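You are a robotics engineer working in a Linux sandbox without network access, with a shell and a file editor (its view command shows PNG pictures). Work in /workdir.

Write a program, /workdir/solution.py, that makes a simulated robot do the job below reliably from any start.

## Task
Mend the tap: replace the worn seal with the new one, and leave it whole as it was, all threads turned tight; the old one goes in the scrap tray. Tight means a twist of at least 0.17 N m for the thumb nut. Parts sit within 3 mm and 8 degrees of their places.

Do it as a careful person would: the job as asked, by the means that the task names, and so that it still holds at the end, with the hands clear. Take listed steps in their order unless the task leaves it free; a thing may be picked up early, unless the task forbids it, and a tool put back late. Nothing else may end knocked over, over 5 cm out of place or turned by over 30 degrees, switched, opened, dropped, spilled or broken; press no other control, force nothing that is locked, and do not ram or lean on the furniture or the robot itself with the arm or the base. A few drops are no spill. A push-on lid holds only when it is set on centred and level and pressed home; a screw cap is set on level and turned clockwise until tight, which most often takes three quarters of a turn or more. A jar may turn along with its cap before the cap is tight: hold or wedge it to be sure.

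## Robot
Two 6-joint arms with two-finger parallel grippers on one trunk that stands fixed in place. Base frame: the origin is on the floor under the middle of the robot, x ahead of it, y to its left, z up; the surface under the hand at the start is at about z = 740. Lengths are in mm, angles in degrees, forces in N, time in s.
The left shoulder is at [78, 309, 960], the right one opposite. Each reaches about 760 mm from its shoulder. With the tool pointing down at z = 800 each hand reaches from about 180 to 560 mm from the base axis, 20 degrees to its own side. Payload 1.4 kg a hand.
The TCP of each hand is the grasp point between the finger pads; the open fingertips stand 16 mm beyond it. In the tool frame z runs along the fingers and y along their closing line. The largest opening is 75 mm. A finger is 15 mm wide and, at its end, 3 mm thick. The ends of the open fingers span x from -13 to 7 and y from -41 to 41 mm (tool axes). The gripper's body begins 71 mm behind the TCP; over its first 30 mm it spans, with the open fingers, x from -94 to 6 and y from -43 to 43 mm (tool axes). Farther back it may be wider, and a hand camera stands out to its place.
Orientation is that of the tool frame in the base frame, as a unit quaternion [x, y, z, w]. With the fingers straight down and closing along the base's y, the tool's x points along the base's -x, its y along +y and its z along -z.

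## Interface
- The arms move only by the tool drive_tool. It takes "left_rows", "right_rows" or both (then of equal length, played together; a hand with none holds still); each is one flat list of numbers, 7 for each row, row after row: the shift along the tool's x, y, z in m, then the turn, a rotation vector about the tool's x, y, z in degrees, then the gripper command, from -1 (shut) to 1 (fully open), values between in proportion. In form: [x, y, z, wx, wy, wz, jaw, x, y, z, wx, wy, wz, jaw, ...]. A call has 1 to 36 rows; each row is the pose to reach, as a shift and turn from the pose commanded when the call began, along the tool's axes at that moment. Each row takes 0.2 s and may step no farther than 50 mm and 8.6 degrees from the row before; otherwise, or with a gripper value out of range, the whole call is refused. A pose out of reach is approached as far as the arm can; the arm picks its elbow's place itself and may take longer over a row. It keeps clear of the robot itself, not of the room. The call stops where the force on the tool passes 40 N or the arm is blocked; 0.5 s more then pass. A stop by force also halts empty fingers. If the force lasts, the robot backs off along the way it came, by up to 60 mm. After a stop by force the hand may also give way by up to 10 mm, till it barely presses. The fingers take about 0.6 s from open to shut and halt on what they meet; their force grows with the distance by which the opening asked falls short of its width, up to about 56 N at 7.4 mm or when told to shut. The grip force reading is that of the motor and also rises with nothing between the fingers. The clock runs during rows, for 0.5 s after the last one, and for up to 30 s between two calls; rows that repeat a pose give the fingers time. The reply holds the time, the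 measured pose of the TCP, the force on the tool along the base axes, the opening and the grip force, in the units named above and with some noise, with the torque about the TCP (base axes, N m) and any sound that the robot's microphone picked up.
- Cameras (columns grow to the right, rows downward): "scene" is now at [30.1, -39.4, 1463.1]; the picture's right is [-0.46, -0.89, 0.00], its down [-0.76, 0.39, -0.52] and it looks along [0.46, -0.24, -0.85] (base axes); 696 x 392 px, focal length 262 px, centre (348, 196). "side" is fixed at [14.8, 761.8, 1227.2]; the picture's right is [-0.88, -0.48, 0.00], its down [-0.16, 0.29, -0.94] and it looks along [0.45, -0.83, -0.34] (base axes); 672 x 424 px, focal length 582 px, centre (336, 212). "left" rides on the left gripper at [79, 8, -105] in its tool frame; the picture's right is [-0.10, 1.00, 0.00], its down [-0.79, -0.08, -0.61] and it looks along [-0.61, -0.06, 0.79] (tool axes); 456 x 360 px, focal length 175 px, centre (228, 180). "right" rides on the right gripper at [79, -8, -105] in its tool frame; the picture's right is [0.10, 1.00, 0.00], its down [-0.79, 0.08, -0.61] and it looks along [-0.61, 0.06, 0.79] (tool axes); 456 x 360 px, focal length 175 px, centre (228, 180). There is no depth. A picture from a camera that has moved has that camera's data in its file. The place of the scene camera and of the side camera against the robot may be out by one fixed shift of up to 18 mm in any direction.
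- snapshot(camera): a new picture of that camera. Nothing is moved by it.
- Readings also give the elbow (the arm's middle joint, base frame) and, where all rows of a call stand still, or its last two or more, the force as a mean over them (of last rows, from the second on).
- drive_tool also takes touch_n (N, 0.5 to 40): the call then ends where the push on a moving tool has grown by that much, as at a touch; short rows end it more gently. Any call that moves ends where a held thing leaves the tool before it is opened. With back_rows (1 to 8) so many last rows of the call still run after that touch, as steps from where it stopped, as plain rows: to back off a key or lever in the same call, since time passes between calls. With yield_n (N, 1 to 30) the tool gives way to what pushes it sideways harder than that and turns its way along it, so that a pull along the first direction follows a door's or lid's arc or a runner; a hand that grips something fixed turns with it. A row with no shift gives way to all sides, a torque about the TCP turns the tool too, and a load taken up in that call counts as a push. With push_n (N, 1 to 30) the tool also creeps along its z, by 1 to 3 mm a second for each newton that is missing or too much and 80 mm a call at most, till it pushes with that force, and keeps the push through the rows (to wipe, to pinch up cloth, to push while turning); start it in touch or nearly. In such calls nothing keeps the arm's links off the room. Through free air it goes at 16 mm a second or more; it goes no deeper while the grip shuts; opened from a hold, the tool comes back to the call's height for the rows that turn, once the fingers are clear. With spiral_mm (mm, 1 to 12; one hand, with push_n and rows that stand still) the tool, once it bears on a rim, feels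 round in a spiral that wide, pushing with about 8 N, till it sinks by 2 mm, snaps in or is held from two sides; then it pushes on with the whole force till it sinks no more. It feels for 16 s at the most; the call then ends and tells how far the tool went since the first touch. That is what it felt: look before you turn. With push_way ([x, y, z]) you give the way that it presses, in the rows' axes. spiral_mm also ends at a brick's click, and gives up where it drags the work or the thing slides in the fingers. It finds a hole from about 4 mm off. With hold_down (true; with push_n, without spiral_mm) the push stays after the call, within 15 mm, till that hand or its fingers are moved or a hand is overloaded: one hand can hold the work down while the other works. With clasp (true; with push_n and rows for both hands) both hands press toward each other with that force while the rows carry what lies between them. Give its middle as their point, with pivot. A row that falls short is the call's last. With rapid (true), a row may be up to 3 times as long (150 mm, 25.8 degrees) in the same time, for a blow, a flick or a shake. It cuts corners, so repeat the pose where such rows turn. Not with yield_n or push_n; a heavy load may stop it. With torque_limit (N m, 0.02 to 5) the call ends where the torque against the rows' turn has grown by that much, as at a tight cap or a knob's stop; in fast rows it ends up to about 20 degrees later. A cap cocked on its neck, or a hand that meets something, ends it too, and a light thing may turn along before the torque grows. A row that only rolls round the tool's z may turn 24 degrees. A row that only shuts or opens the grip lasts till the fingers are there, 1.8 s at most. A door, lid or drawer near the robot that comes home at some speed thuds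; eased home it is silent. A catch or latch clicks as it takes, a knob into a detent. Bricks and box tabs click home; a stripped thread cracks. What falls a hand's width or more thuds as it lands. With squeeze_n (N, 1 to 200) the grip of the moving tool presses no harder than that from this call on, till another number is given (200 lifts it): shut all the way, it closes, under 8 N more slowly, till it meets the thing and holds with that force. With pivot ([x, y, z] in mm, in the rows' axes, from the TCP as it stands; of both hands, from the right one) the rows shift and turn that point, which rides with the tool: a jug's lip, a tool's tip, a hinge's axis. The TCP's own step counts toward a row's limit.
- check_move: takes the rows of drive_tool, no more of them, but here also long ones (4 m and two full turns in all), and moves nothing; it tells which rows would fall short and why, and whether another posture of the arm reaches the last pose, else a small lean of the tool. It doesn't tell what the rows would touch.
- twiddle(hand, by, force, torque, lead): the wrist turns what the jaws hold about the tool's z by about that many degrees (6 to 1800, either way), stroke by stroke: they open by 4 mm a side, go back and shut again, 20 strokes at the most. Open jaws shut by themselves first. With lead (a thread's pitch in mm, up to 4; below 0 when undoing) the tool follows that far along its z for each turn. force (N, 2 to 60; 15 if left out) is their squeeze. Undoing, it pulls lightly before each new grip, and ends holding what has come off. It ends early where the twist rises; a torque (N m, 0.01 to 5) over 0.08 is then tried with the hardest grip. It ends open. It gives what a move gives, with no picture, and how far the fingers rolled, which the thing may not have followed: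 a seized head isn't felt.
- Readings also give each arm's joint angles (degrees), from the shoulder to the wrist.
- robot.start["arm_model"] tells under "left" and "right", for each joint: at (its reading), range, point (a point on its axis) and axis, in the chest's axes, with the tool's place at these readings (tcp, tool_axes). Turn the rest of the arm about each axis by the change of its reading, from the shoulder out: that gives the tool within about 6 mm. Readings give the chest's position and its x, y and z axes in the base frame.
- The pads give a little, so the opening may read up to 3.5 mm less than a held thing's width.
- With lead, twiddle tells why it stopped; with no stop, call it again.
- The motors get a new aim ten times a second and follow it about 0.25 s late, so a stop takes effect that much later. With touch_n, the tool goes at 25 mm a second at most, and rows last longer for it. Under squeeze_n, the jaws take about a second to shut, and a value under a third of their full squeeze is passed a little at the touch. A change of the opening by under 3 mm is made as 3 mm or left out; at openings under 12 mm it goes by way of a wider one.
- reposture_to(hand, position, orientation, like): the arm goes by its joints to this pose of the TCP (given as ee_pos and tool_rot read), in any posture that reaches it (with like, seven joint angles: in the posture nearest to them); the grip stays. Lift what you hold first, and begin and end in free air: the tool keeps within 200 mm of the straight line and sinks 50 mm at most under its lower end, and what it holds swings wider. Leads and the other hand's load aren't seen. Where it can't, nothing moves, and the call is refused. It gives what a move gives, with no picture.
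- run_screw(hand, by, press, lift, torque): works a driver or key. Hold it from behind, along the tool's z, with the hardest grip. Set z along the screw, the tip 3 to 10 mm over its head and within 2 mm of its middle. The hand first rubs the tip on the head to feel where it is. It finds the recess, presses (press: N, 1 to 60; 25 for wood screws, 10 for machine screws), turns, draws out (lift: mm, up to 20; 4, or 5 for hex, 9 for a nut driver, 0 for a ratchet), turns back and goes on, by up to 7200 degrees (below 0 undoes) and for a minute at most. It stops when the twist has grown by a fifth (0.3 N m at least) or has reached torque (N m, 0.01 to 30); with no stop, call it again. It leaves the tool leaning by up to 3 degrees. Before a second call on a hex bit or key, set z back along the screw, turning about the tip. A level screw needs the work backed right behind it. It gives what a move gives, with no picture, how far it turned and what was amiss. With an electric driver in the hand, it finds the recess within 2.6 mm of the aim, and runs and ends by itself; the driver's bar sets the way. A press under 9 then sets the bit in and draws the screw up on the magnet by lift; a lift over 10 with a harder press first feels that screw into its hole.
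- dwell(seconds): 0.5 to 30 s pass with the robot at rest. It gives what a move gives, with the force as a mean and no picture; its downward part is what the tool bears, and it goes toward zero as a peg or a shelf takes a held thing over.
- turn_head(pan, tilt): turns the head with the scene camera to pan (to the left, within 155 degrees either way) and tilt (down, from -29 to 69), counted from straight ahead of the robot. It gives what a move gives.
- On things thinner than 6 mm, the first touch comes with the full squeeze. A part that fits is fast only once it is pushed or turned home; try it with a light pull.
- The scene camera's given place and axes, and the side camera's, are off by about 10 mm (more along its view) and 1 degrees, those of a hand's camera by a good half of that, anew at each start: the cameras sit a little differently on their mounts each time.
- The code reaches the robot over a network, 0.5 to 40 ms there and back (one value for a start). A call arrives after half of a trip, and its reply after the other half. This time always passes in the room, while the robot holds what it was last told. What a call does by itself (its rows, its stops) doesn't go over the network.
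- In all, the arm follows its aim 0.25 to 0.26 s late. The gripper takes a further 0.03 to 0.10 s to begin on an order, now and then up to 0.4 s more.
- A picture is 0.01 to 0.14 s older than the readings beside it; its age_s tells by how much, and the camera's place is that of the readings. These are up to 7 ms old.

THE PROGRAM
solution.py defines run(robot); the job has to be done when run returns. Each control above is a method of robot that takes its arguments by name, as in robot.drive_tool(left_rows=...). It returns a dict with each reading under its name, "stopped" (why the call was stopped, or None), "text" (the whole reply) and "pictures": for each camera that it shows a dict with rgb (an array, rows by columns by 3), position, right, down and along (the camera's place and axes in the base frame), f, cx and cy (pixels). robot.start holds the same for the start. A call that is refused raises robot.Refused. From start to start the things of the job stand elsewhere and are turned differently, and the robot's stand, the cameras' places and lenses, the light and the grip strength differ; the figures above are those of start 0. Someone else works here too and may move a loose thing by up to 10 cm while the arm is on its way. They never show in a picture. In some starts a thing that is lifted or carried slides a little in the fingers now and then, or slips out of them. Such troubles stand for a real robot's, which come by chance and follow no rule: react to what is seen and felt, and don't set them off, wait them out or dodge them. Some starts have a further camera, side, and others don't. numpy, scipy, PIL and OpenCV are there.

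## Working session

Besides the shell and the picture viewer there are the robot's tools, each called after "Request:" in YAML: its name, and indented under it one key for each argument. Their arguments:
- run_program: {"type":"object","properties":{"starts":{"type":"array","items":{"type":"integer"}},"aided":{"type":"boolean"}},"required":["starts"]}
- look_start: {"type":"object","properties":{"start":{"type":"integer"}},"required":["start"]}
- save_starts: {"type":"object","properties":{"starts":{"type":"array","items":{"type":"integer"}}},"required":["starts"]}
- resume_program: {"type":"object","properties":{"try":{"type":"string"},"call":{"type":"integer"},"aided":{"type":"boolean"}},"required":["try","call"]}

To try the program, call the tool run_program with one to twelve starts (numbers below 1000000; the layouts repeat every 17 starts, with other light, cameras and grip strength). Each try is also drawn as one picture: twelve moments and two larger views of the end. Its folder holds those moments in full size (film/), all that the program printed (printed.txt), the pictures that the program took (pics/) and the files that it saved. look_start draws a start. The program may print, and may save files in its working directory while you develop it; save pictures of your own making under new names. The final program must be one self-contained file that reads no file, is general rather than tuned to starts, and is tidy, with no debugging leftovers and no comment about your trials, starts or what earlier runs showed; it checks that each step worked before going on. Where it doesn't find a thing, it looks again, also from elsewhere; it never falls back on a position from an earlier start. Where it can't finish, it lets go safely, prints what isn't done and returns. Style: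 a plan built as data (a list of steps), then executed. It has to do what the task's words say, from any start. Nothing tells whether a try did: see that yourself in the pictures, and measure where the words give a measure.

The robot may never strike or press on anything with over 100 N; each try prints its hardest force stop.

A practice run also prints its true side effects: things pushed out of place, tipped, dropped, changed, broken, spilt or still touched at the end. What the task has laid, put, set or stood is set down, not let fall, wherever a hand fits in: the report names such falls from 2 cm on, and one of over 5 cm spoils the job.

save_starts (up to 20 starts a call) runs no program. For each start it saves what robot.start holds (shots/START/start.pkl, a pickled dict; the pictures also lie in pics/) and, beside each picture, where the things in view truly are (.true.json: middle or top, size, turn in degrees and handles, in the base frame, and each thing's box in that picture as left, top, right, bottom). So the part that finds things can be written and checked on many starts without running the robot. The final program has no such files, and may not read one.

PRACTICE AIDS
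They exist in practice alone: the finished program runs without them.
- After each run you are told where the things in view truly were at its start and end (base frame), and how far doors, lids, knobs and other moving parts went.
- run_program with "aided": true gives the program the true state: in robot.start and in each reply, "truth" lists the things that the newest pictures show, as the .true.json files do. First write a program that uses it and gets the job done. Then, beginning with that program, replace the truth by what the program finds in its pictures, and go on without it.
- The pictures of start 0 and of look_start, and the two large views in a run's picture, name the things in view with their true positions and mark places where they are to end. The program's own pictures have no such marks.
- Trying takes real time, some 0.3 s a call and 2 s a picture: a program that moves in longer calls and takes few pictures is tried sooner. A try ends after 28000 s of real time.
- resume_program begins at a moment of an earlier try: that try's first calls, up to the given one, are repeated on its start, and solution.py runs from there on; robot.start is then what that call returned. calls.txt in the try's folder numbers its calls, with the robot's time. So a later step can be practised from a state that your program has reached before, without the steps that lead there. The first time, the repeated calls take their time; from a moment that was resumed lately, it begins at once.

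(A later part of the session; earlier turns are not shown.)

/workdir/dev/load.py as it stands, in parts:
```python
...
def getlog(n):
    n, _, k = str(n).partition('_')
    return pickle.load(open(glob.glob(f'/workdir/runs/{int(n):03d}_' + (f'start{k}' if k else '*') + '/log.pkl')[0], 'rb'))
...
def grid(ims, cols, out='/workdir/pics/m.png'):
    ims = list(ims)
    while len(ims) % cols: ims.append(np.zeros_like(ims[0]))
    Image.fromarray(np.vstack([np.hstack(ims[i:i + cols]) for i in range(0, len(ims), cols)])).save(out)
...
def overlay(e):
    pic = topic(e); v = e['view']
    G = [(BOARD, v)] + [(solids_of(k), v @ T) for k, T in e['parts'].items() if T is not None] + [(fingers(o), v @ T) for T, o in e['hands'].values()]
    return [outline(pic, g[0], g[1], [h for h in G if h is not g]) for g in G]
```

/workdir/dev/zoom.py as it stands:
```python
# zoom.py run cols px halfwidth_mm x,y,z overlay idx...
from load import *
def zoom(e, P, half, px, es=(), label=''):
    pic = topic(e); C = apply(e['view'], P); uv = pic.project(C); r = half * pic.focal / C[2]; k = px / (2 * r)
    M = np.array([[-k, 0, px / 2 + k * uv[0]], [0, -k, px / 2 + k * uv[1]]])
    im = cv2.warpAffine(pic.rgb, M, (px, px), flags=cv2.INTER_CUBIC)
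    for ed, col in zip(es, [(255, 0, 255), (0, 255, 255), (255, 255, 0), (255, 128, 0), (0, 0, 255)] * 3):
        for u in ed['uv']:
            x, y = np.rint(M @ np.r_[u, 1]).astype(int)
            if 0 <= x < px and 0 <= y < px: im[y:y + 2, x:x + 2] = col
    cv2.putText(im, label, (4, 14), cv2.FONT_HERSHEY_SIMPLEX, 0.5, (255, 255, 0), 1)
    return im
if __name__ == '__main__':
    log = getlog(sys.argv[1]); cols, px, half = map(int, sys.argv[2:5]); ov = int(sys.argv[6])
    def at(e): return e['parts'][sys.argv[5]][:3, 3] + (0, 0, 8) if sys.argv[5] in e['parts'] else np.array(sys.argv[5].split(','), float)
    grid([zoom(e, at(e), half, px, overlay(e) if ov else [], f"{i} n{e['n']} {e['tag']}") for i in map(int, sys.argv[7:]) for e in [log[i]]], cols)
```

View /workdir/pics/m.png

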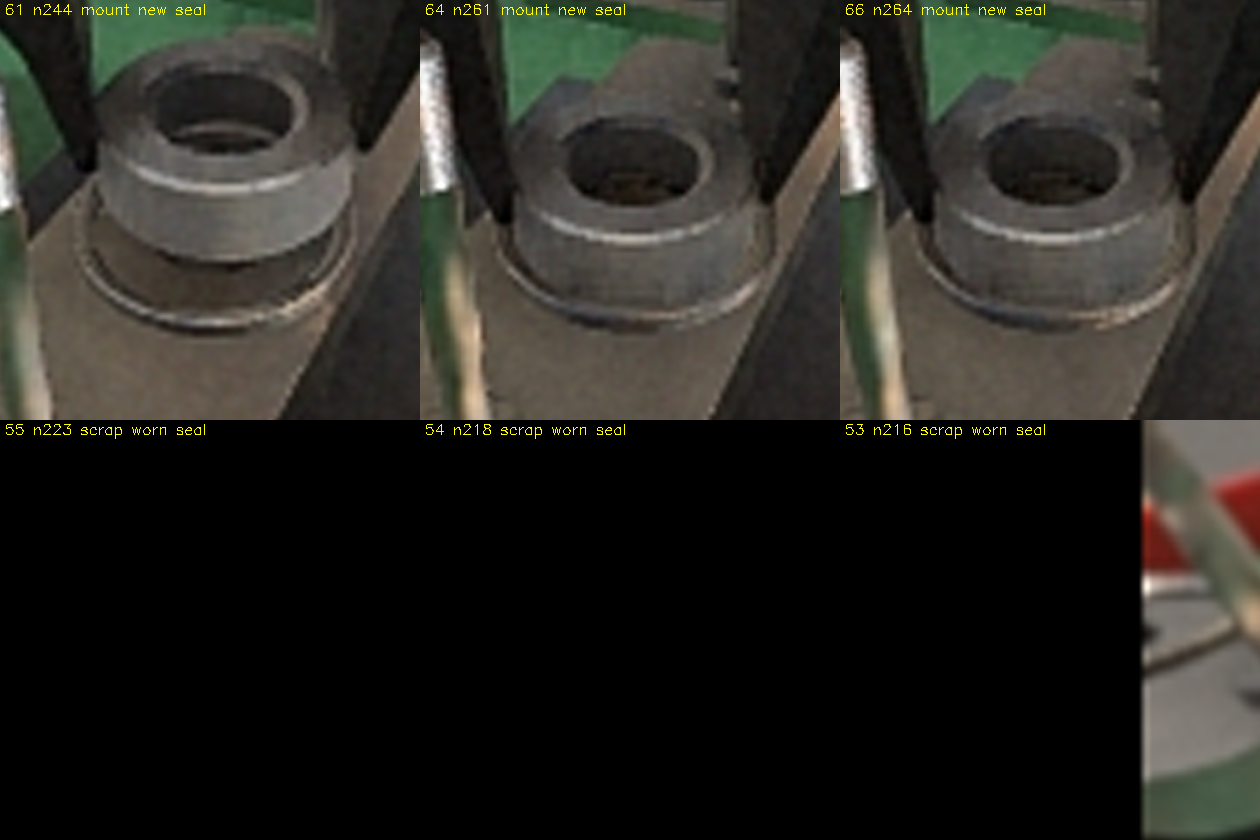

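```bash
cd /workdir; tail -22 runs/020_start33/printed.txt | cut -c1-160 | grep -v "^ *\.$"; echo; awk '/^\[12[3-9]/{f=1} /^\[146/{f=0} f' runs/020_start33/printed.txt | cut -c1-160 | head -42
```

```text
[207 448s]    move l [  -1. -265.   19.] miss [ 4.5  0.1  2.3 -0.3 -0.3  0.3] F [-9.5 14.1  0.7] load 0
[208 450s]    move l [  -1. -265.   11.] miss [ 7.  -3.9  8.2 -1.  -0.9  0.2] F [ 6.9 -7.9  6.3] load 0.0
[209 451s]    grip 52 51.7 0.1 shift [ 2.4 -3.1  8.1]
[210 452s]    move l [   8. -272.   48.] miss [ 3.2 -4.3 14.6 -1.  -0.8  0. ] F [-4.7  5.8  2.1] load 0.0
e "solution.py", line 1145, in set_down
    self.observe(part, arm, 4)
    ~~~~~~~~~~~~^^^^^^^^^^^^^^
  File "solution.py", line 960, in observe
    pic, before = self.look(arm), part.pose
                  ~~~~~~~~~^^^^^
  File "solution.py", line 1562, in g
    r = f(self, *a, **k); after(self, r, pre, n0, *a, **k); return r
  File "solution.py", line 795, in look
    arm.read(arm.inverse(pic.read @ arm.mount_read, arm.q))
    ~~~~~~~~^^^^^^^^^^^^^^^^^^^^^^^^^^^^^^^^^^^^^^^^^^^^^^^
  File "solution.py", line 477, in read
    self.q = np.clip(self.q, motors - PLAY, motors + PLAY)
                             ~~~~~~~^~~~~~
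TypeError: unsupported operand type(s) for -: 'NoneType' and 'float'

[211 452s] END real 861
                                                                                                                                                                

[123 330s]    stroke [-0.4  2.4 -0.5  0.5  0.   0.2] 23.8 54.1 Tz -0.1 z 99.1
[124 331s]    move r [ -1. -44. 125.] miss [ 1.9  1.3 -1.9  0.3 -0.2  0.2] F [-1.   0.2 -3.9] load 0.4
[125 331s] look#24 r jump [ 0.8  0.4 -0.8] [(1.0, 86), (0.93, 247)] stand [-0.8 -0.   0.1]
[125 331s]    right nut [  1.2 -44.5 110. ] [ 0.6 -0.1  0.5] moved [-0.9 -0.4 -0.4] score 0.92 true-est [ 0.9  0.6 -1. ] yaw 81 tilt 1
[126 333s]    move r [  2. -42. 133.] miss [ 1.6  1.8 -1.   0.5 -0.4  0.1] F [-3.  -0.9 -4.4] load 0.4
   STOPPED 127 stopped in row 9 (right hand): the held thing left the tool; the commanded pose is now the measured one
   TEXT 127 heard: thud
   TEXT 127 stopped in row 9 (right hand): the held thing left the tool; the commanded pose is now the measured one
unscrew right nut: the right hand was stopped: stopped in row 9 (right hand): the held thing left the tool; the commanded pose is now the measured one
[128 337s]    grip 42.2 42.2 0.1 shift [2.7 1.4 2.8]
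[129 338s]    grip 34.0 34.0 0.1 shift [0. 0. 0.]
[130 340s]    move r [ -78. -164.  160.] miss [ 1.4  1.2  1.3  0.2 -0.2 -0. ] F [ 0.9  1.1 -3.1] load 0.0
[131 340s] look#25 r jump [2.4 1.9 3.2] [(1.0, 118), (0.85, 256)] stand [-0.7  0.5  0.1]
[131 340s]    right nut [ -75.5 -163.2  151.6] [  1.6  -0.5 -34.8] moved [ 0.3 -0.1 -0.2] score 0.0 true-est [ 148.6    8.4 -151.6] yaw 250 tilt 180
[131 340s]    right nut [ -75.3 -162.7  156.2] [  2.8  -1.3 -34.8] moved [0.5 0.4 4.4] score 0.0 true-est [ 148.6    8.  -156.2] yaw 250 tilt 180
[132 343s]    move r [ -88. -178.   33.] miss [-2.3 -1.6 -1.3 -0.6  0.5 -0.2] F [-1.6  0.8  2.2] load 0.0
[133 343s] look#26 r jump [ 1.5 -0.6 -0.4] [(0.9, 92), (0.91, 85)] stand [-0.6  0.5  0.1]
[133 343s]    right nut [ -91.2 -182.4   18. ] [ -0.8   0.4 -36.3] moved [-0.1 -0.1 -0.3] score 0.0 true-est [164.1  27.3 -18. ] yaw 250 tilt 180
[133 343s]    right nut [ -92.3 -183.3   16.8] [ -0.5   0.2 -36.4] moved [-1.3 -1.  -1.5] score 0.0 true-est [165.3  28.3 -16.8] yaw 250 tilt 180
[134 345s]    move r [ -88. -178.   18.] miss [-0.4 -0.8  1.9  0.1 -0.2 -0.1] F [0.1 1.  3.2] load 0.0
[135 346s]    move r [ -88. -178.   10.] miss [ 0.2 -0.3  2.5  0.1 -0.2 -0.2] F [ 0.5 -0.1  4.2] load 0.0
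[136 348s]    grip 42 42.2 0.1 shift [-0.7  0.8  0.1]
[137 349s]    move r [ -89. -178.   34.] miss [ 1.   1.   0.9  0.2 -0.1  0. ] F [ 0.6  0.3 -3.5] load 0.0
[138 349s] look#27 r jump [ 1.2 -0.  -0.8] [(0.91, 98), (0.75, 95)] stand [-0.6  0.5  0.2]
[138 349s]    right nut [ -90.8 -176.8    0. ] [ -0.   -0.  -36.2] moved [-0.2  2.6  0. ] score 0.0 true-est [163.8  21.8  -0. ] yaw 250 tilt 180
[138 349s] SEARCH right nut False 0.0 
unscrew right nut: the right nut is not where it was
[139 351s]    grip 42.2 42.2 0.1 shift [-0.3 -0.1 -0.5]
[140 352s]    grip 42.2 42.2 0.0 shift [-0.8 -0.6 -0.5]
[141 356s]    move r [ -87. -177.  160.] miss [ 1.3 -0.2  0.2  0.  -0.1  0.1] F [ 0.9  0.6 -4.3] load 0.0
[142 357s]    move l [-124.  282.  216.] miss [ 0.9  0.1  1.6  0.1 -0.3 -0. ] F [2.4 1.9 2.2] load 0.0
[143 360s]    move r [-124. -478.  216.] miss [ 0.9 -0.5  2.2 -0.  -0.1  0.2] F [-4.5  3.4 -4.1] load 0.0
[145 361s] overview [424.55  93.48 750.21] [-0.1   1.52 -0.09]
[145 361s] SEARCH right nut [  70.3 -154.6   -0.1] 0.88 true-est [ 2.7 -0.4  0.1] yaw 250 tilt 180
[145 361s] RECOVERED the right nut is not where it was
[145 361s] ===== 3 take_off flange real 757
[145 361s] PLAN flange ('left', 'yaw', -30, 'tilt', 20, 'goal', array([-30., 255.,   0.]), 0, 'hand yaw', -30)
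```

```bash
cd /workdir; grep -B14 -A12 "unscrew left nut: the" runs/020_start18/printed.txt | cut -c1-160; echo; grep -B12 -A1 "fingers missed the worn" runs/020_start18/printed.txt | head -14| cut -c1-160; echo;  grep -B6 "unscrew right nut: the" runs/020_start24/printed.txt | cut -c1-160
```

```text
[70 182s]    move l [  0.  46. 126.] miss [ 0.8  0.3 -0.5 -0.  -0.2  0.2] F [-0.8  0.7 -4. ] load 0.4
[71 182s] look#15 l jump [-1.5 -0.9 -0.3] [(1.0, 53), (0.85, 230)] stand [-0.7 -0.6 -0. ]
[71 182s]    left nut [ -0.5  44.7 113.6] [ 0.  -0.7  0.1] moved [0.7 0.1 1.2] score 0.97 true-est [ 0.6  1.3 -1.6] yaw 87 tilt 0
[72 184s]    move l [ -0.  45. 132.] miss [ 0.6 -0.2 -0.3 -0.1 -0.2  0. ] F [-0.9  0.5 -4. ] load 0.4
[73 188s]    move l [-60. 135.  32.] miss [ 0.4  0.3  0.5 -0.2  0.1 -0. ] F [ 1.  -1.1  3.4] load 0.4
[74 188s] look#16 l jump [-0.7  2.  -0.8] [(0.85, 72), (0.98, 248)] stand [-0.6 -1.  -0. ]
[74 188s]    left nut [-60.  137.4  19.7] [  0.3  -1.3 -26.3] moved [0.3 0.1 0. ] score 1.0 true-est [ 0.2 -0.4  0.3] yaw 60 tilt 1
[75 190s]    move l [-60. 135.  17.] miss [ 1.5 -0.2  1.1  0.  -0.1  0. ] F [-4.8  0.7  1. ] load 0.4
[76 191s]    move l [-60. 135.   9.] miss [ 0.4 -0.3  2.3  0.1  0.1 -0.2] F [1.6 0.  6.1] load 0.0
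[77 193s]    grip 42 42.5 0.1 shift [-0.2  0.  -0. ]
[78 194s]    move l [-59. 135.  34.] miss [ 1.5 -0.3  1.  -0.  -0.1 -0. ] F [-0.8 -0.1 -5.1] load 0.0
[79 194s] look#17 l jump [ 0.3 -0.5 -0.3] [(1.0, 59), (0.98, 241)] stand [-0.5 -1.2 -0. ]
[79 194s]    left nut [-60.2 134.6   0. ] [  0.   -0.  -26.9] moved [-0.3 -0.1  0. ] score 0.0 true-est [ 1.2  0.4 -0. ] yaw 59 tilt 0
[79 194s] SEARCH left nut False 0.0 
unscrew left nut: the left nut is not where it was
[80 196s]    grip 42.5 42.5 0.0 shift [ 0. -0.  0.]
[81 200s]    move l [-58. 134. 160.] miss [-0.5  0.1  0.2 -0.  -0.2 -0. ] F [ 0.3 -0.3 -4. ] load 0.0
[82 201s]    grip 75.0 75.0 0.1 shift [ 3.6 -0.6  6.3]
[83 203s]    move l [-179.  280.  223.] miss [-0.9  0.3  0.7 -0.2 -0.  -0.1] F [ 0.7 -1.2 -2.9] load 0.0
[84 204s]    move r [-198. -480.  223.] miss [ 0.6 -0.8  0.7 -0.3  0.  -0.1] F [-1.1 -1.2  3.3] load 0.0
[86 205s] overview [484.8  115.74 740.88] [ 0.72  1.52 -0.19]
[86 205s] SEARCH left nut [-62.5 135.1  -0.1] 1.0 true-est [ 3.5 -0.1  0.1] yaw 59 tilt 0
[86 205s] RECOVERED the left nut is not where it was
[86 205s] ===== 2 unscrew right nut real 445
[87 211s]    move r [ -0. -47. 134.] miss [-0.3  2.3  0.4  0.1 -0.   0.1] F [-9.3 -5.4 -1.8] load 0.0
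[88 211s] look#19 r jump [-2.2 -2.2 -0.6] [(1.0, 95), (0.97, 288)] stand [-0.6 -1.1  0. ]
[88 211s]    right nut [ -0.6 -47.1  93.2] [ 0. -0.  0.] moved [-0.1  0.   0.2] score 0.8 true-est [ 0.6  1.1 -0.2] yaw 0 tilt 0

[198 455s] look#42 r jump [-0.8  0.  -3.2] [(0.96, 78), (0.91, 432)] stand [-0.5 -0.3  0.3]
[198 455s]    worn seal [-0.5 -0.4 45.9] [ 0.  -0.   0.3] moved [-0.  -0.1 -0.1] score 0.92 true-est [0.5 0.4 0.1] yaw 0 tilt 0
[199 457s]    move r [-1. -2. 71.] miss [ 0.2 -0.8  1.1  0.1  0.  -0.1] F [-2.9 -1.2  2.2] load 0.0
[200 457s] look#43 r jump [-0.1 -1.2 -1.7] [(0.99, 71), (0.88, 444)] stand [-0.6 -0.3  0.3]
[200 457s]    worn seal [-0.5 -0.4 45.7] [-0.  -0.   0.3] moved [ 0.1 -0.1 -0.1] score 0.8 true-est [0.5 0.4 0.3] yaw 0 tilt 0
[200 457s]    settle True 0 from [ 0.  -1.9 -0.4] to [ 0.  -1.9 -0.4 -0.1  0.2 -0.1]
[201 458s]    move r [-1. -2. 65.] miss [ 1.4  0.8  4.1  0.3 -0.2  0. ] F [1.1 1.4 2.8] load 0.0
[202 458s] look#44 r jump [-0.5 -0.3 -1.3] [(1.0, 69), (0.9, 437)] stand [-0.6 -0.2  0.3]
[202 458s]    worn seal [-0.3 -0.4 45.7] [-0.   0.   0.3] moved [ 0.2  0.  -0. ] score 0.91 true-est [0.3 0.4 0.3] yaw 0 tilt 0
[208 465s]    settle False 6 from [-0.  -0.3  2.8] to [0.2 0.5 3.2 0.  0.4 0. ]
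[210 468s]    settle True 2 from [1.  1.2 7.2] to [-0.3 -0.4 -0.8  0.1 -0.   0.5]
[211 469s]    grip 0 42.0 37.5 shift [ 0.4 -0.4 -0.1]
scrap worn seal: the fingers missed the worn seal
[212 470s]    grip 74.5 74.5 0.1 shift [0.9 0.3 1.4]

[84 200s]    settle True 0 from [-0.  -0.7 -0.5] to [-0.  -0.7 -0.5  0.1  0.1 -0.4]
[85 203s]    stroke [-1.9 -1.2  0.1  0.   0.3  0.2] 33.7 0.4 Tz 0.09 z 93.6
[86 203s] look#20 r jump [-3.7  5.1 -0.8] [(0.93, 43), (0.84, 246)] stand [-0.8 -0.   0.2]
[86 203s]    right nut [ -0.6 -46.1  93.8] [ 0.  -0.   0.2] moved [ 0.  -0.1  0.2] score 0.4 true-est [ 0.6  0.1 -0.8] yaw 0 tilt 0
[87 203s] look#21 r jump [ 0.   0.1 -0.1] [(0.95, 43), (0.82, 249)] stand [-0.7 -0.   0.2]
[87 203s]    right nut [ -0.6 -46.1  94. ] [ 0.  -0.   0.2] moved [-0.  -0.1  0.4] score 0.42 true-est [ 0.6  0.1 -1. ] yaw 0 tilt 0
unscrew right nut: the right nut is not where it was
```

```bash
cd /workdir; for k in 17 18 20 24 25 26 28 33; do echo "== $k"; grep -E "moved \[" runs/020_start$k/printed.txt | awk '{s=$0; sub(/.*moved \[ */,"",s); sub(/\].*score/,"",s); split(s,a," +"); if (a[1]^2+a[2]^2+a[3]^2 > 9 && a[4] > 0.55) print}' | cut -c1-150 | head -8; done; awk '/===== 5/{f=1} f' runs/020_start33/printed.txt | cut -c1-160 | sed -n '1,3p;20,36p'
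```

```text
== 17
[160 352s]    right nut [ -0.7 -52.8  97.8] [ 0.  -0.   5.1] moved [-0.2 -0.2  4.8] score 0.88 true-est [-0.3  2.8 -1.8] yaw 183 tilt 0
[291 588s]    worn seal [   7.9 -247.7    5. ] [-0.  -0.  -0.3] moved [11.4 18.2 -0.1] score 0.62 true-est [-11.9 -18.3  -1. ] yaw -58 tilt 0
[295 593s]    worn seal [  -7.3 -267.1    5. ] [ 0.  -0.  -0.3] moved [-3.9 -1.2 -0. ] score 0.56 true-est [ 3.3  1.1 -1. ] yaw -58 tilt 0
[302 607s]    worn seal [  -1.7 -293.8    5. ] [ 0.   0.  -0.3] moved [  1.7 -27.8  -0. ] score 0.68 true-est [-2.3 27.8 -1. ] yaw -58 tilt 0
[304 610s]    worn seal [  -6.2 -267.1    5. ] [-0.  -0.  -0.3] moved [-2.8 -1.2 -0. ] score 0.6 true-est [ 2.2  1.1 -1. ] yaw -58 tilt 0
[313 624s]    worn seal [  -0.5 -277.8    5.1] [ 0.   0.  -0.3] moved [  3.  -11.9   0.1] score 0.58 true-est [-3.5 11.8 -1.1] yaw -58 tilt 0
[315 628s]    worn seal [   7.8 -256.7    5. ] [-0.  -0.  -0.3] moved [11.3  9.3 -0. ] score 0.57 true-est [-11.8  -9.3  -1. ] yaw -58 tilt 0
[319 633s]    worn seal [  -6.6 -269.1    5. ] [ 0.  -0.  -0.3] moved [-3.1 -3.2 -0. ] score 0.62 true-est [ 2.6  3.1 -1. ] yaw -58 tilt 0
== 18
[240 508s]    worn seal [   1.2 -268.9    5.9] [ -0.   -0.  -55.6] moved [-2.  -3.8 -0.1] score 0.67 true-est [ 1.8  2.9 -1.9] yaw -56 tilt 0
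[244 517s]    new seal [-96.7 199.2  -0.1] [ 0. -0. -0.] moved [ 2.6  2.7 -0.1] score 0.96 true-est [ 1.7 -2.2  0.1] yaw 221 tilt 0
[622 913s]    new seal [-3.5  3.6 42.7] [  0.9   1.  -53.9] moved [-2.7  4.  -6.3] score 0.73 true-est [ 3.4 -2.4  5.3] yaw 167 tilt 2
[1013 1323s]    new seal [-91.1 194.2  17.4] [-0.4  1.3 -0.3] moved [-1.  -0.  -3.2] score 0.93 true-est [ 3.  -0.2 -1.4] yaw 213 tilt 2
== 20
[77 191s]    left nut [-92.1 181.8  -0. ] [ -0.   -0.  -27.1] moved [-2.3 -2.5 -0. ] score 0.96 true-est [1.1 0.2 0. ] yaw 61 tilt 0
== 24
== 25
== 26
[242 507s]    worn seal [ 2.  -1.  62.8] [ 2.4  1.4 -0.2] moved [ 1.7 -2.2 -1.4] score 0.79 true-est [-1.2  1.2  1.2] yaw 0 tilt 0
[600 900s]    new seal [-5.7  3.6 40.7] [ -2.5  -3.  -59.8] moved [-2.2  3.  -7.3] score 0.6 true-est [ 2.8 -2.   8.3] yaw 103 tilt 2
[1347 1714s]    new seal [  7.8 -11.6  57.4] [ -1.2  -2.1 -60.6] moved [ 1.8 -2.9 -2.1] score 0.95 true-est [0.3 2.4 0.6] yaw 102 tilt 2
[1531 1900s]    new seal [ -8.    3.2 120.7] [  2.1   4.3 -62.2] moved [-1.4  2.1  1.7] score 0.87 true-est [ 1.8  0.3 -1.7] yaw 101 tilt 0
== 28
== 33
[180 410s]    body [ -4.4 128.7  18.7] [ 2.9  3.1 90.3] moved [-3.1  0.1 -4. ] score 0.93 true-est [ 0.3 -0.4  0.4] yaw 90 tilt 4
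[206 445s]    worn seal [   5.4 -268.3   29.3] [-7.4 -3.5 21.5] moved [ 2.1 -3.3  6.2] score 0.69 true-est [-1.9  2.6 -6.2] yaw 21 tilt 1
[185 417s] ===== 5 scrap worn seal real 819
[185 417s] PLAN worn seal ('left', 'yaw', -75, 'tilt', 30, 'goal', array([  -1.95, -266.9 ,    4.  ]), 22, 'hand yaw', -53)
[186 420s]    move l [ -2. 130. 123.] miss [-0.5  0.1 -0.6 -0.  -0.2  0. ] F [ 1.4 -0.3 -3.5] load 0.0
[198 435s]    move l [-0.  1. 73.] miss [ 2.5 -1.1  0.3 -0.1 -0.2 -0. ] F [ 3.  -0.1 -4.3] load 0
[199 436s]    move l [-0.  1. 77.] miss [ 2.1 -0.9 -0.8 -0.1 -0.3 -0. ] F [ 0.8 -0.3 -3.8] load 0
[200 438s]    move l [  2.   0. 134.] miss [ 0.2 -0.   0.2  0.  -0.  -0.1] F [ 0.9  0.1 -3.2] load 0
[201 442s]    move l [  -3. -266.   64.] miss [-2.9  2.3 -7.8  1.1  0.9 -0.4] F [-2.7  4.9  2.3] load 0
[202 442s] look#47 l jump [-5.3 -0.2 -2.5] [(1.0, 41), (0.0, 0)] stand [-0.4 -0.4 -0. ]
[202 442s]    tray [   1.2 -268.2    0.2] [-0.   0.  -0.4] moved [ 3.2 -1.3  0.2] score 0.55 true-est [-1.2  3.2 -0.2] yaw 0 tilt 0
[203 442s] look#48 l jump [-0.   0.2 -0. ] [(1.0, 42), (0.0, 0)] stand [-0.4 -0.4  0. ]
[203 442s]    worn seal [ -10.7 -264.2   38.4] [ 2.3  1.4 21. ] moved [-0.  -0.1 -0.1] score 0.63 true-est [-0.5  0.4 -0.4] yaw 21 tilt 2
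[203 442s]    worn seal [ -10.3 -264.8   38.1] [ 2.3  1.4 21. ] moved [ 0.3 -0.6 -0.5] score 0.63 true-est [-0.9  1.  -0.1] yaw 21 tilt 2
[204 444s]    move l [ -11. -263.   59.] miss [ 1.6 -0.7  1.  -0.2 -0.2 -0. ] F [ 0.4  1.7 -3.4] load 0
[205 445s]    move l [   0. -267.   39.] miss [ 1.9  3.3 -0.9  0.2  0.1  0.2] F [ 1.4 -2.   2.9] load 0
[206 445s] look#49 l jump [ 0.2 -0.1 -0.2] [(1.0, 38), (0.0, 0)] stand [-0.4 -0.4  0. ]
[206 445s]    worn seal [   3.2 -265.    22.9] [ 0.4  0.1 21.5] moved [-0.1  0.  -0.1] score 0.57 true-est [-0.3  0.1  0.1] yaw 21 tilt 1
[206 445s]    worn seal [   5.4 -268.3   29.3] [-7.4 -3.5 21.5] moved [ 2.1 -3.3  6.2] score 0.69 true-est [-1.9  2.6 -6.2] yaw 21 tilt 1
[207 448s]    move l [  -1. -265.   19.] miss [ 4.5  0.1  2.3 -0.3 -0.3  0.3] F [-9.5 14.1  0.7] load 0
[208 450s]    move l [  -1. -265.   11.] miss [ 7.  -3.9  8.2 -1.  -0.9  0.2] F [ 6.9 -7.9  6.3] load 0.0
[209 451s]    grip 52 51.7 0.1 shift [ 2.4 -3.1  8.1]
```

View /workdir/runs/020_start33/film.png

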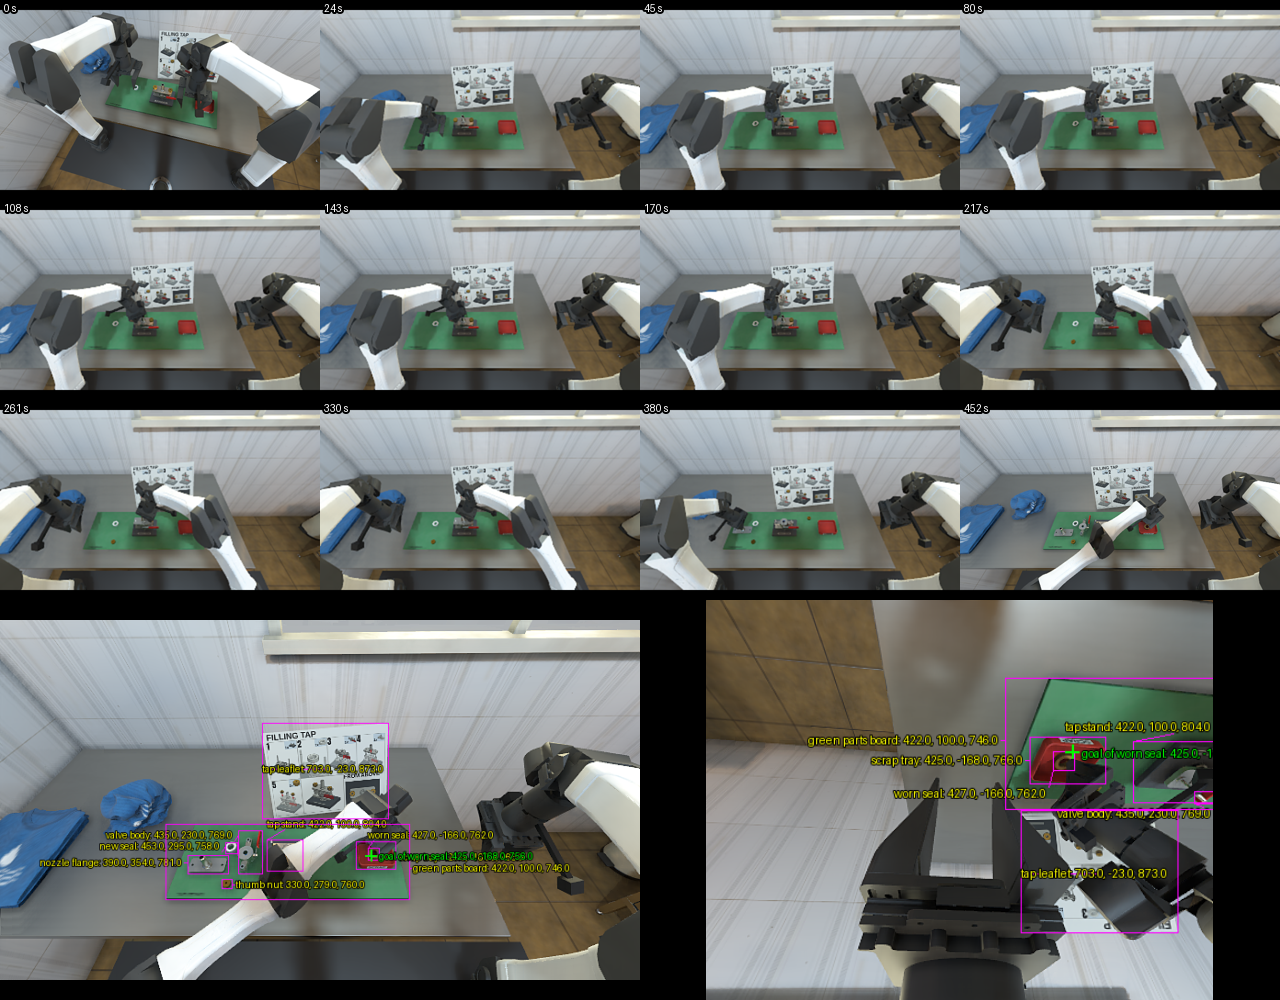

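```bash
cd /workdir/dev; cat > z2.py <<'EOF'
# z2.py cols px half overlay run_start:idx:part ...
from zoom import *
cols, px, half, ov = map(int, sys.argv[1:5]); ims = []; logs = {}
for a in sys.argv[5:]:
    run, i, part = a.split(':'); log = logs.setdefault(run, None) or getlog(run); logs[run] = log; e = log[int(i)]
    P = e['parts'][part][:3, 3] + (0, 0, 8) if part in e['parts'] else np.array(part.split(','), float)
    ims.append(zoom(e, P, half, px, overlay(e) if ov else [], f"{run} #{i} {part}"))
grid(ims, cols)
EOF
python3 z2.py 4 320 36 0 "20_17:21:right nut" "20_17:29:right nut" "20_18:17:left nut" "20_24:20:right nut" "20_17:64:worn seal" "20_17:63:worn seal" "20_24:55:worn seal" "20_33:49:worn seal" "20_17:11:left nut" "20_33:25:70,-155,8" "20_33:28:70,-155,8" "20_17:66:worn seal"
```

```text
(no output)
```

View /workdir/pics/m.png

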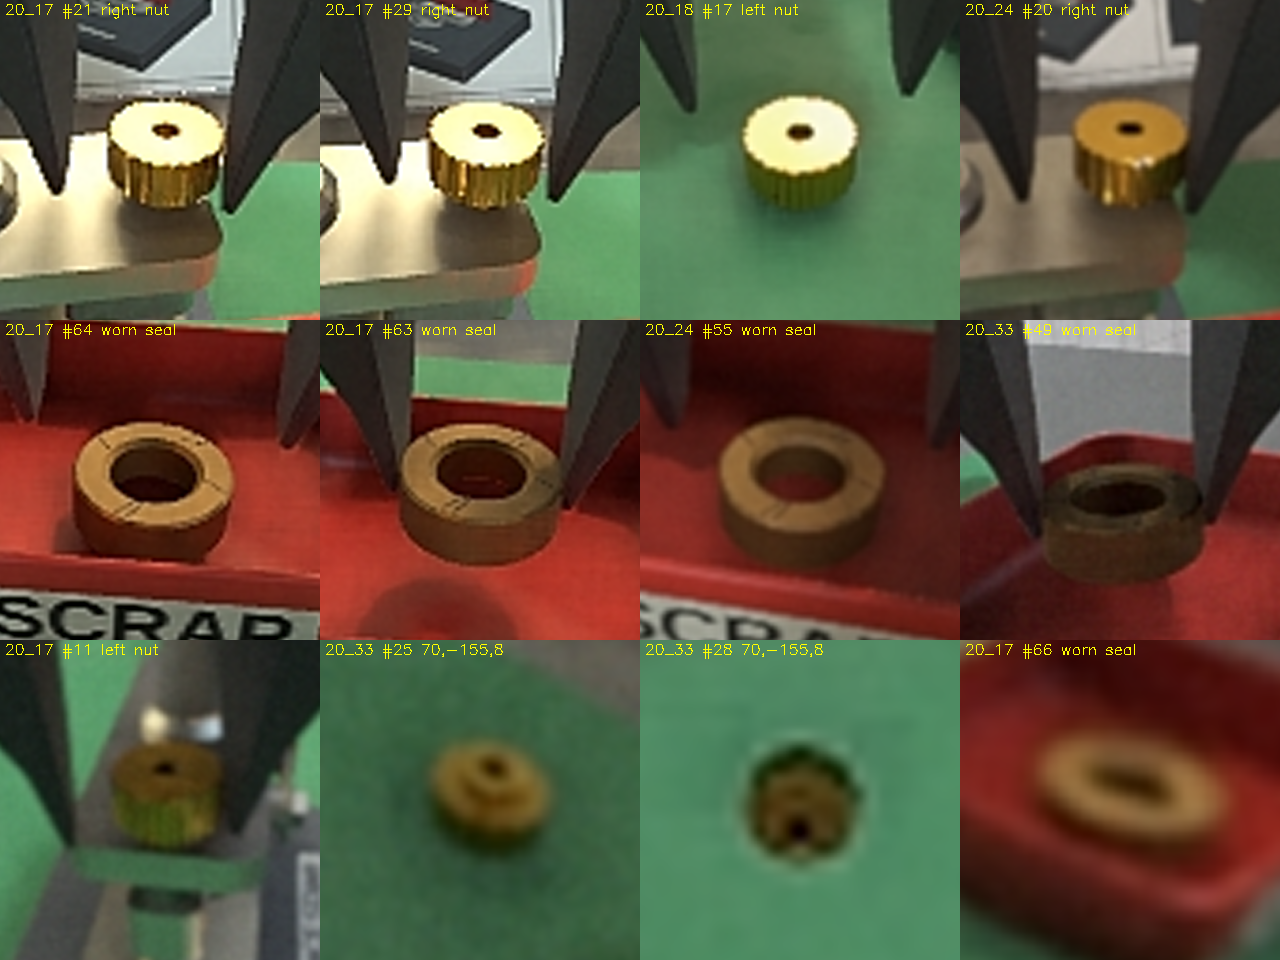

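```bash
cd /workdir && ls -la . src dev && wc -l src/*
```

```text
.:
total 128
drwxr-xr-x 10 agent agent  4096 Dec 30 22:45 .
drwxr-xr-x 22 root  root   4096 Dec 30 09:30 ..
drwxr-xr-x  2 agent agent  4096 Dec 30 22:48 __pycache__
-rwxr-xr-x  1 agent agent   131 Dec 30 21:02 build.sh
drwxr-xr-x  2 agent agent  4096 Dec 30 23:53 dev
drwxr-xr-x  2 agent agent  4096 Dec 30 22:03 pics
drwxr-xr-x 39 agent agent  4096 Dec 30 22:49 runs
drwxr-xr-x 19 agent agent  4096 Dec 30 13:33 shots
-rw-r--r--  1 agent agent 77747 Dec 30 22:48 solution.py
drwxr-xr-x  2 agent agent  4096 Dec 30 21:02 src
drwxr-xr-x  2 agent agent  4096 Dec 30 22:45 src_019
drwxr-xr-x  3 agent agent  4096 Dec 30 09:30 start0

dev:
total 28404
drwxr-xr-x  2 agent agent     4096 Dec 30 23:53 .
drwxr-xr-x 10 agent agent     4096 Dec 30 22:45 ..
-rw-r--r--  1 agent agent    10390 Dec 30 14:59 blob.py
-rwxr-xr-x  1 agent agent      187 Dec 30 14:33 blob.sh
-rw-r--r--  1 agent agent     2778 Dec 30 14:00 bundle.py
-rw-r--r--  1 agent agent     3859 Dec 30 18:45 common.py
-rw-r--r--  1 agent agent     1677 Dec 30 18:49 d1.py
-rw-r--r--  1 agent agent     3331 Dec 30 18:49 d2.py
-rw-r--r--  1 agent agent     1605 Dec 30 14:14 dbg.py
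-rw-r--r--  1 agent agent     2764 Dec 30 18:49 dims.py
-rw-r--r--  1 agent agent     2414 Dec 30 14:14 exp1.py
-rw-r--r--  1 agent agent     1353 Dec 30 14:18 exp2.py
-rw-r--r--  1 agent agent     1172 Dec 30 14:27 exp3.py
-rw-r--r--  1 agent agent     3379 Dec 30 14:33 exp4.py
-rw-r--r--  1 agent agent     3250 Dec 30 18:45 exp5.py
-rw-r--r--  1 agent agent     9123 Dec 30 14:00 geo.py
-rw-r--r--  1 agent agent     7514 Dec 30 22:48 hooks.py
-rw-r--r--  1 agent agent     1775 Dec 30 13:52 kin.py
-rw-r--r--  1 agent agent     2286 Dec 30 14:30 kin2.py
-rw-r--r--  1 agent agent     3457 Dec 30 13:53 lib0.py
-rw-r--r--  1 agent agent     1886 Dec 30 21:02 load.py
-rw-r--r--  1 agent agent      672 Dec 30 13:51 mont.py
-rw-r--r--  1 agent agent     1058 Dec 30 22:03 r2.py
-rw-r--r--  1 agent agent      490 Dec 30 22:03 raw.py
-rw-r--r--  1 agent agent     1209 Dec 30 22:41 replay.py
-rw-r--r--  1 agent agent      478 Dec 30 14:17 show.py
-rw-r--r--  1 agent agent     1798 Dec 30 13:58 t1.py
-rw-r--r--  1 agent agent     2135 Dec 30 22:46 t10.py
-rw-r--r--  1 agent agent      896 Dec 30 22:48 t11.py
-rw-r--r--  1 agent agent      774 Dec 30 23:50 t12.py
-rw-r--r--  1 agent agent      830 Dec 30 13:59 t2.py
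-rw-r--r--  1 agent agent     1832 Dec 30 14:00 t3.py
-rw-r--r--  1 agent agent     2893 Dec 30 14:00 t4.py
-rw-r--r--  1 agent agent     1445 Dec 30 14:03 t5.py
-rw-r--r--  1 agent agent     1214 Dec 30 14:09 t6.py
-rw-r--r--  1 agent agent      808 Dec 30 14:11 t7.py
-rw-r--r--  1 agent agent 28898474 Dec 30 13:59 v1.pkl
-rw-r--r--  1 agent agent      601 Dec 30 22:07 x1.py
-rw-r--r--  1 agent agent     1074 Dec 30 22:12 x2.py
-rw-r--r--  1 agent agent      480 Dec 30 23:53 z2.py
-rw-r--r--  1 agent agent     1145 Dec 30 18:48 zoom.py

src:
total 88
drwxr-xr-x  2 agent agent  4096 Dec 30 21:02 .
drwxr-xr-x 10 agent agent  4096 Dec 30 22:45 ..
-rw-r--r--  1 agent agent  2703 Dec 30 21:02 a_geo.py
-rw-r--r--  1 agent agent  7872 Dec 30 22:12 b_shapes.py
-rw-r--r--  1 agent agent  7338 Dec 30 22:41 c_vision.py
-rw-r--r--  1 agent agent 12402 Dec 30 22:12 d_arm.py
-rw-r--r--  1 agent agent 10253 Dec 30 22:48 e_rig.py
-rw-r--r--  1 agent agent 14008 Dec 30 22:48 f_hands.py
-rw-r--r--  1 agent agent 15657 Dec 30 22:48 g_job.py
  103 src/a_geo.py
  157 src/b_shapes.py
  149 src/c_vision.py
  255 src/d_arm.py
  208 src/e_rig.py
  290 src/f_hands.py
  366 src/g_job.py
 1528 total
```

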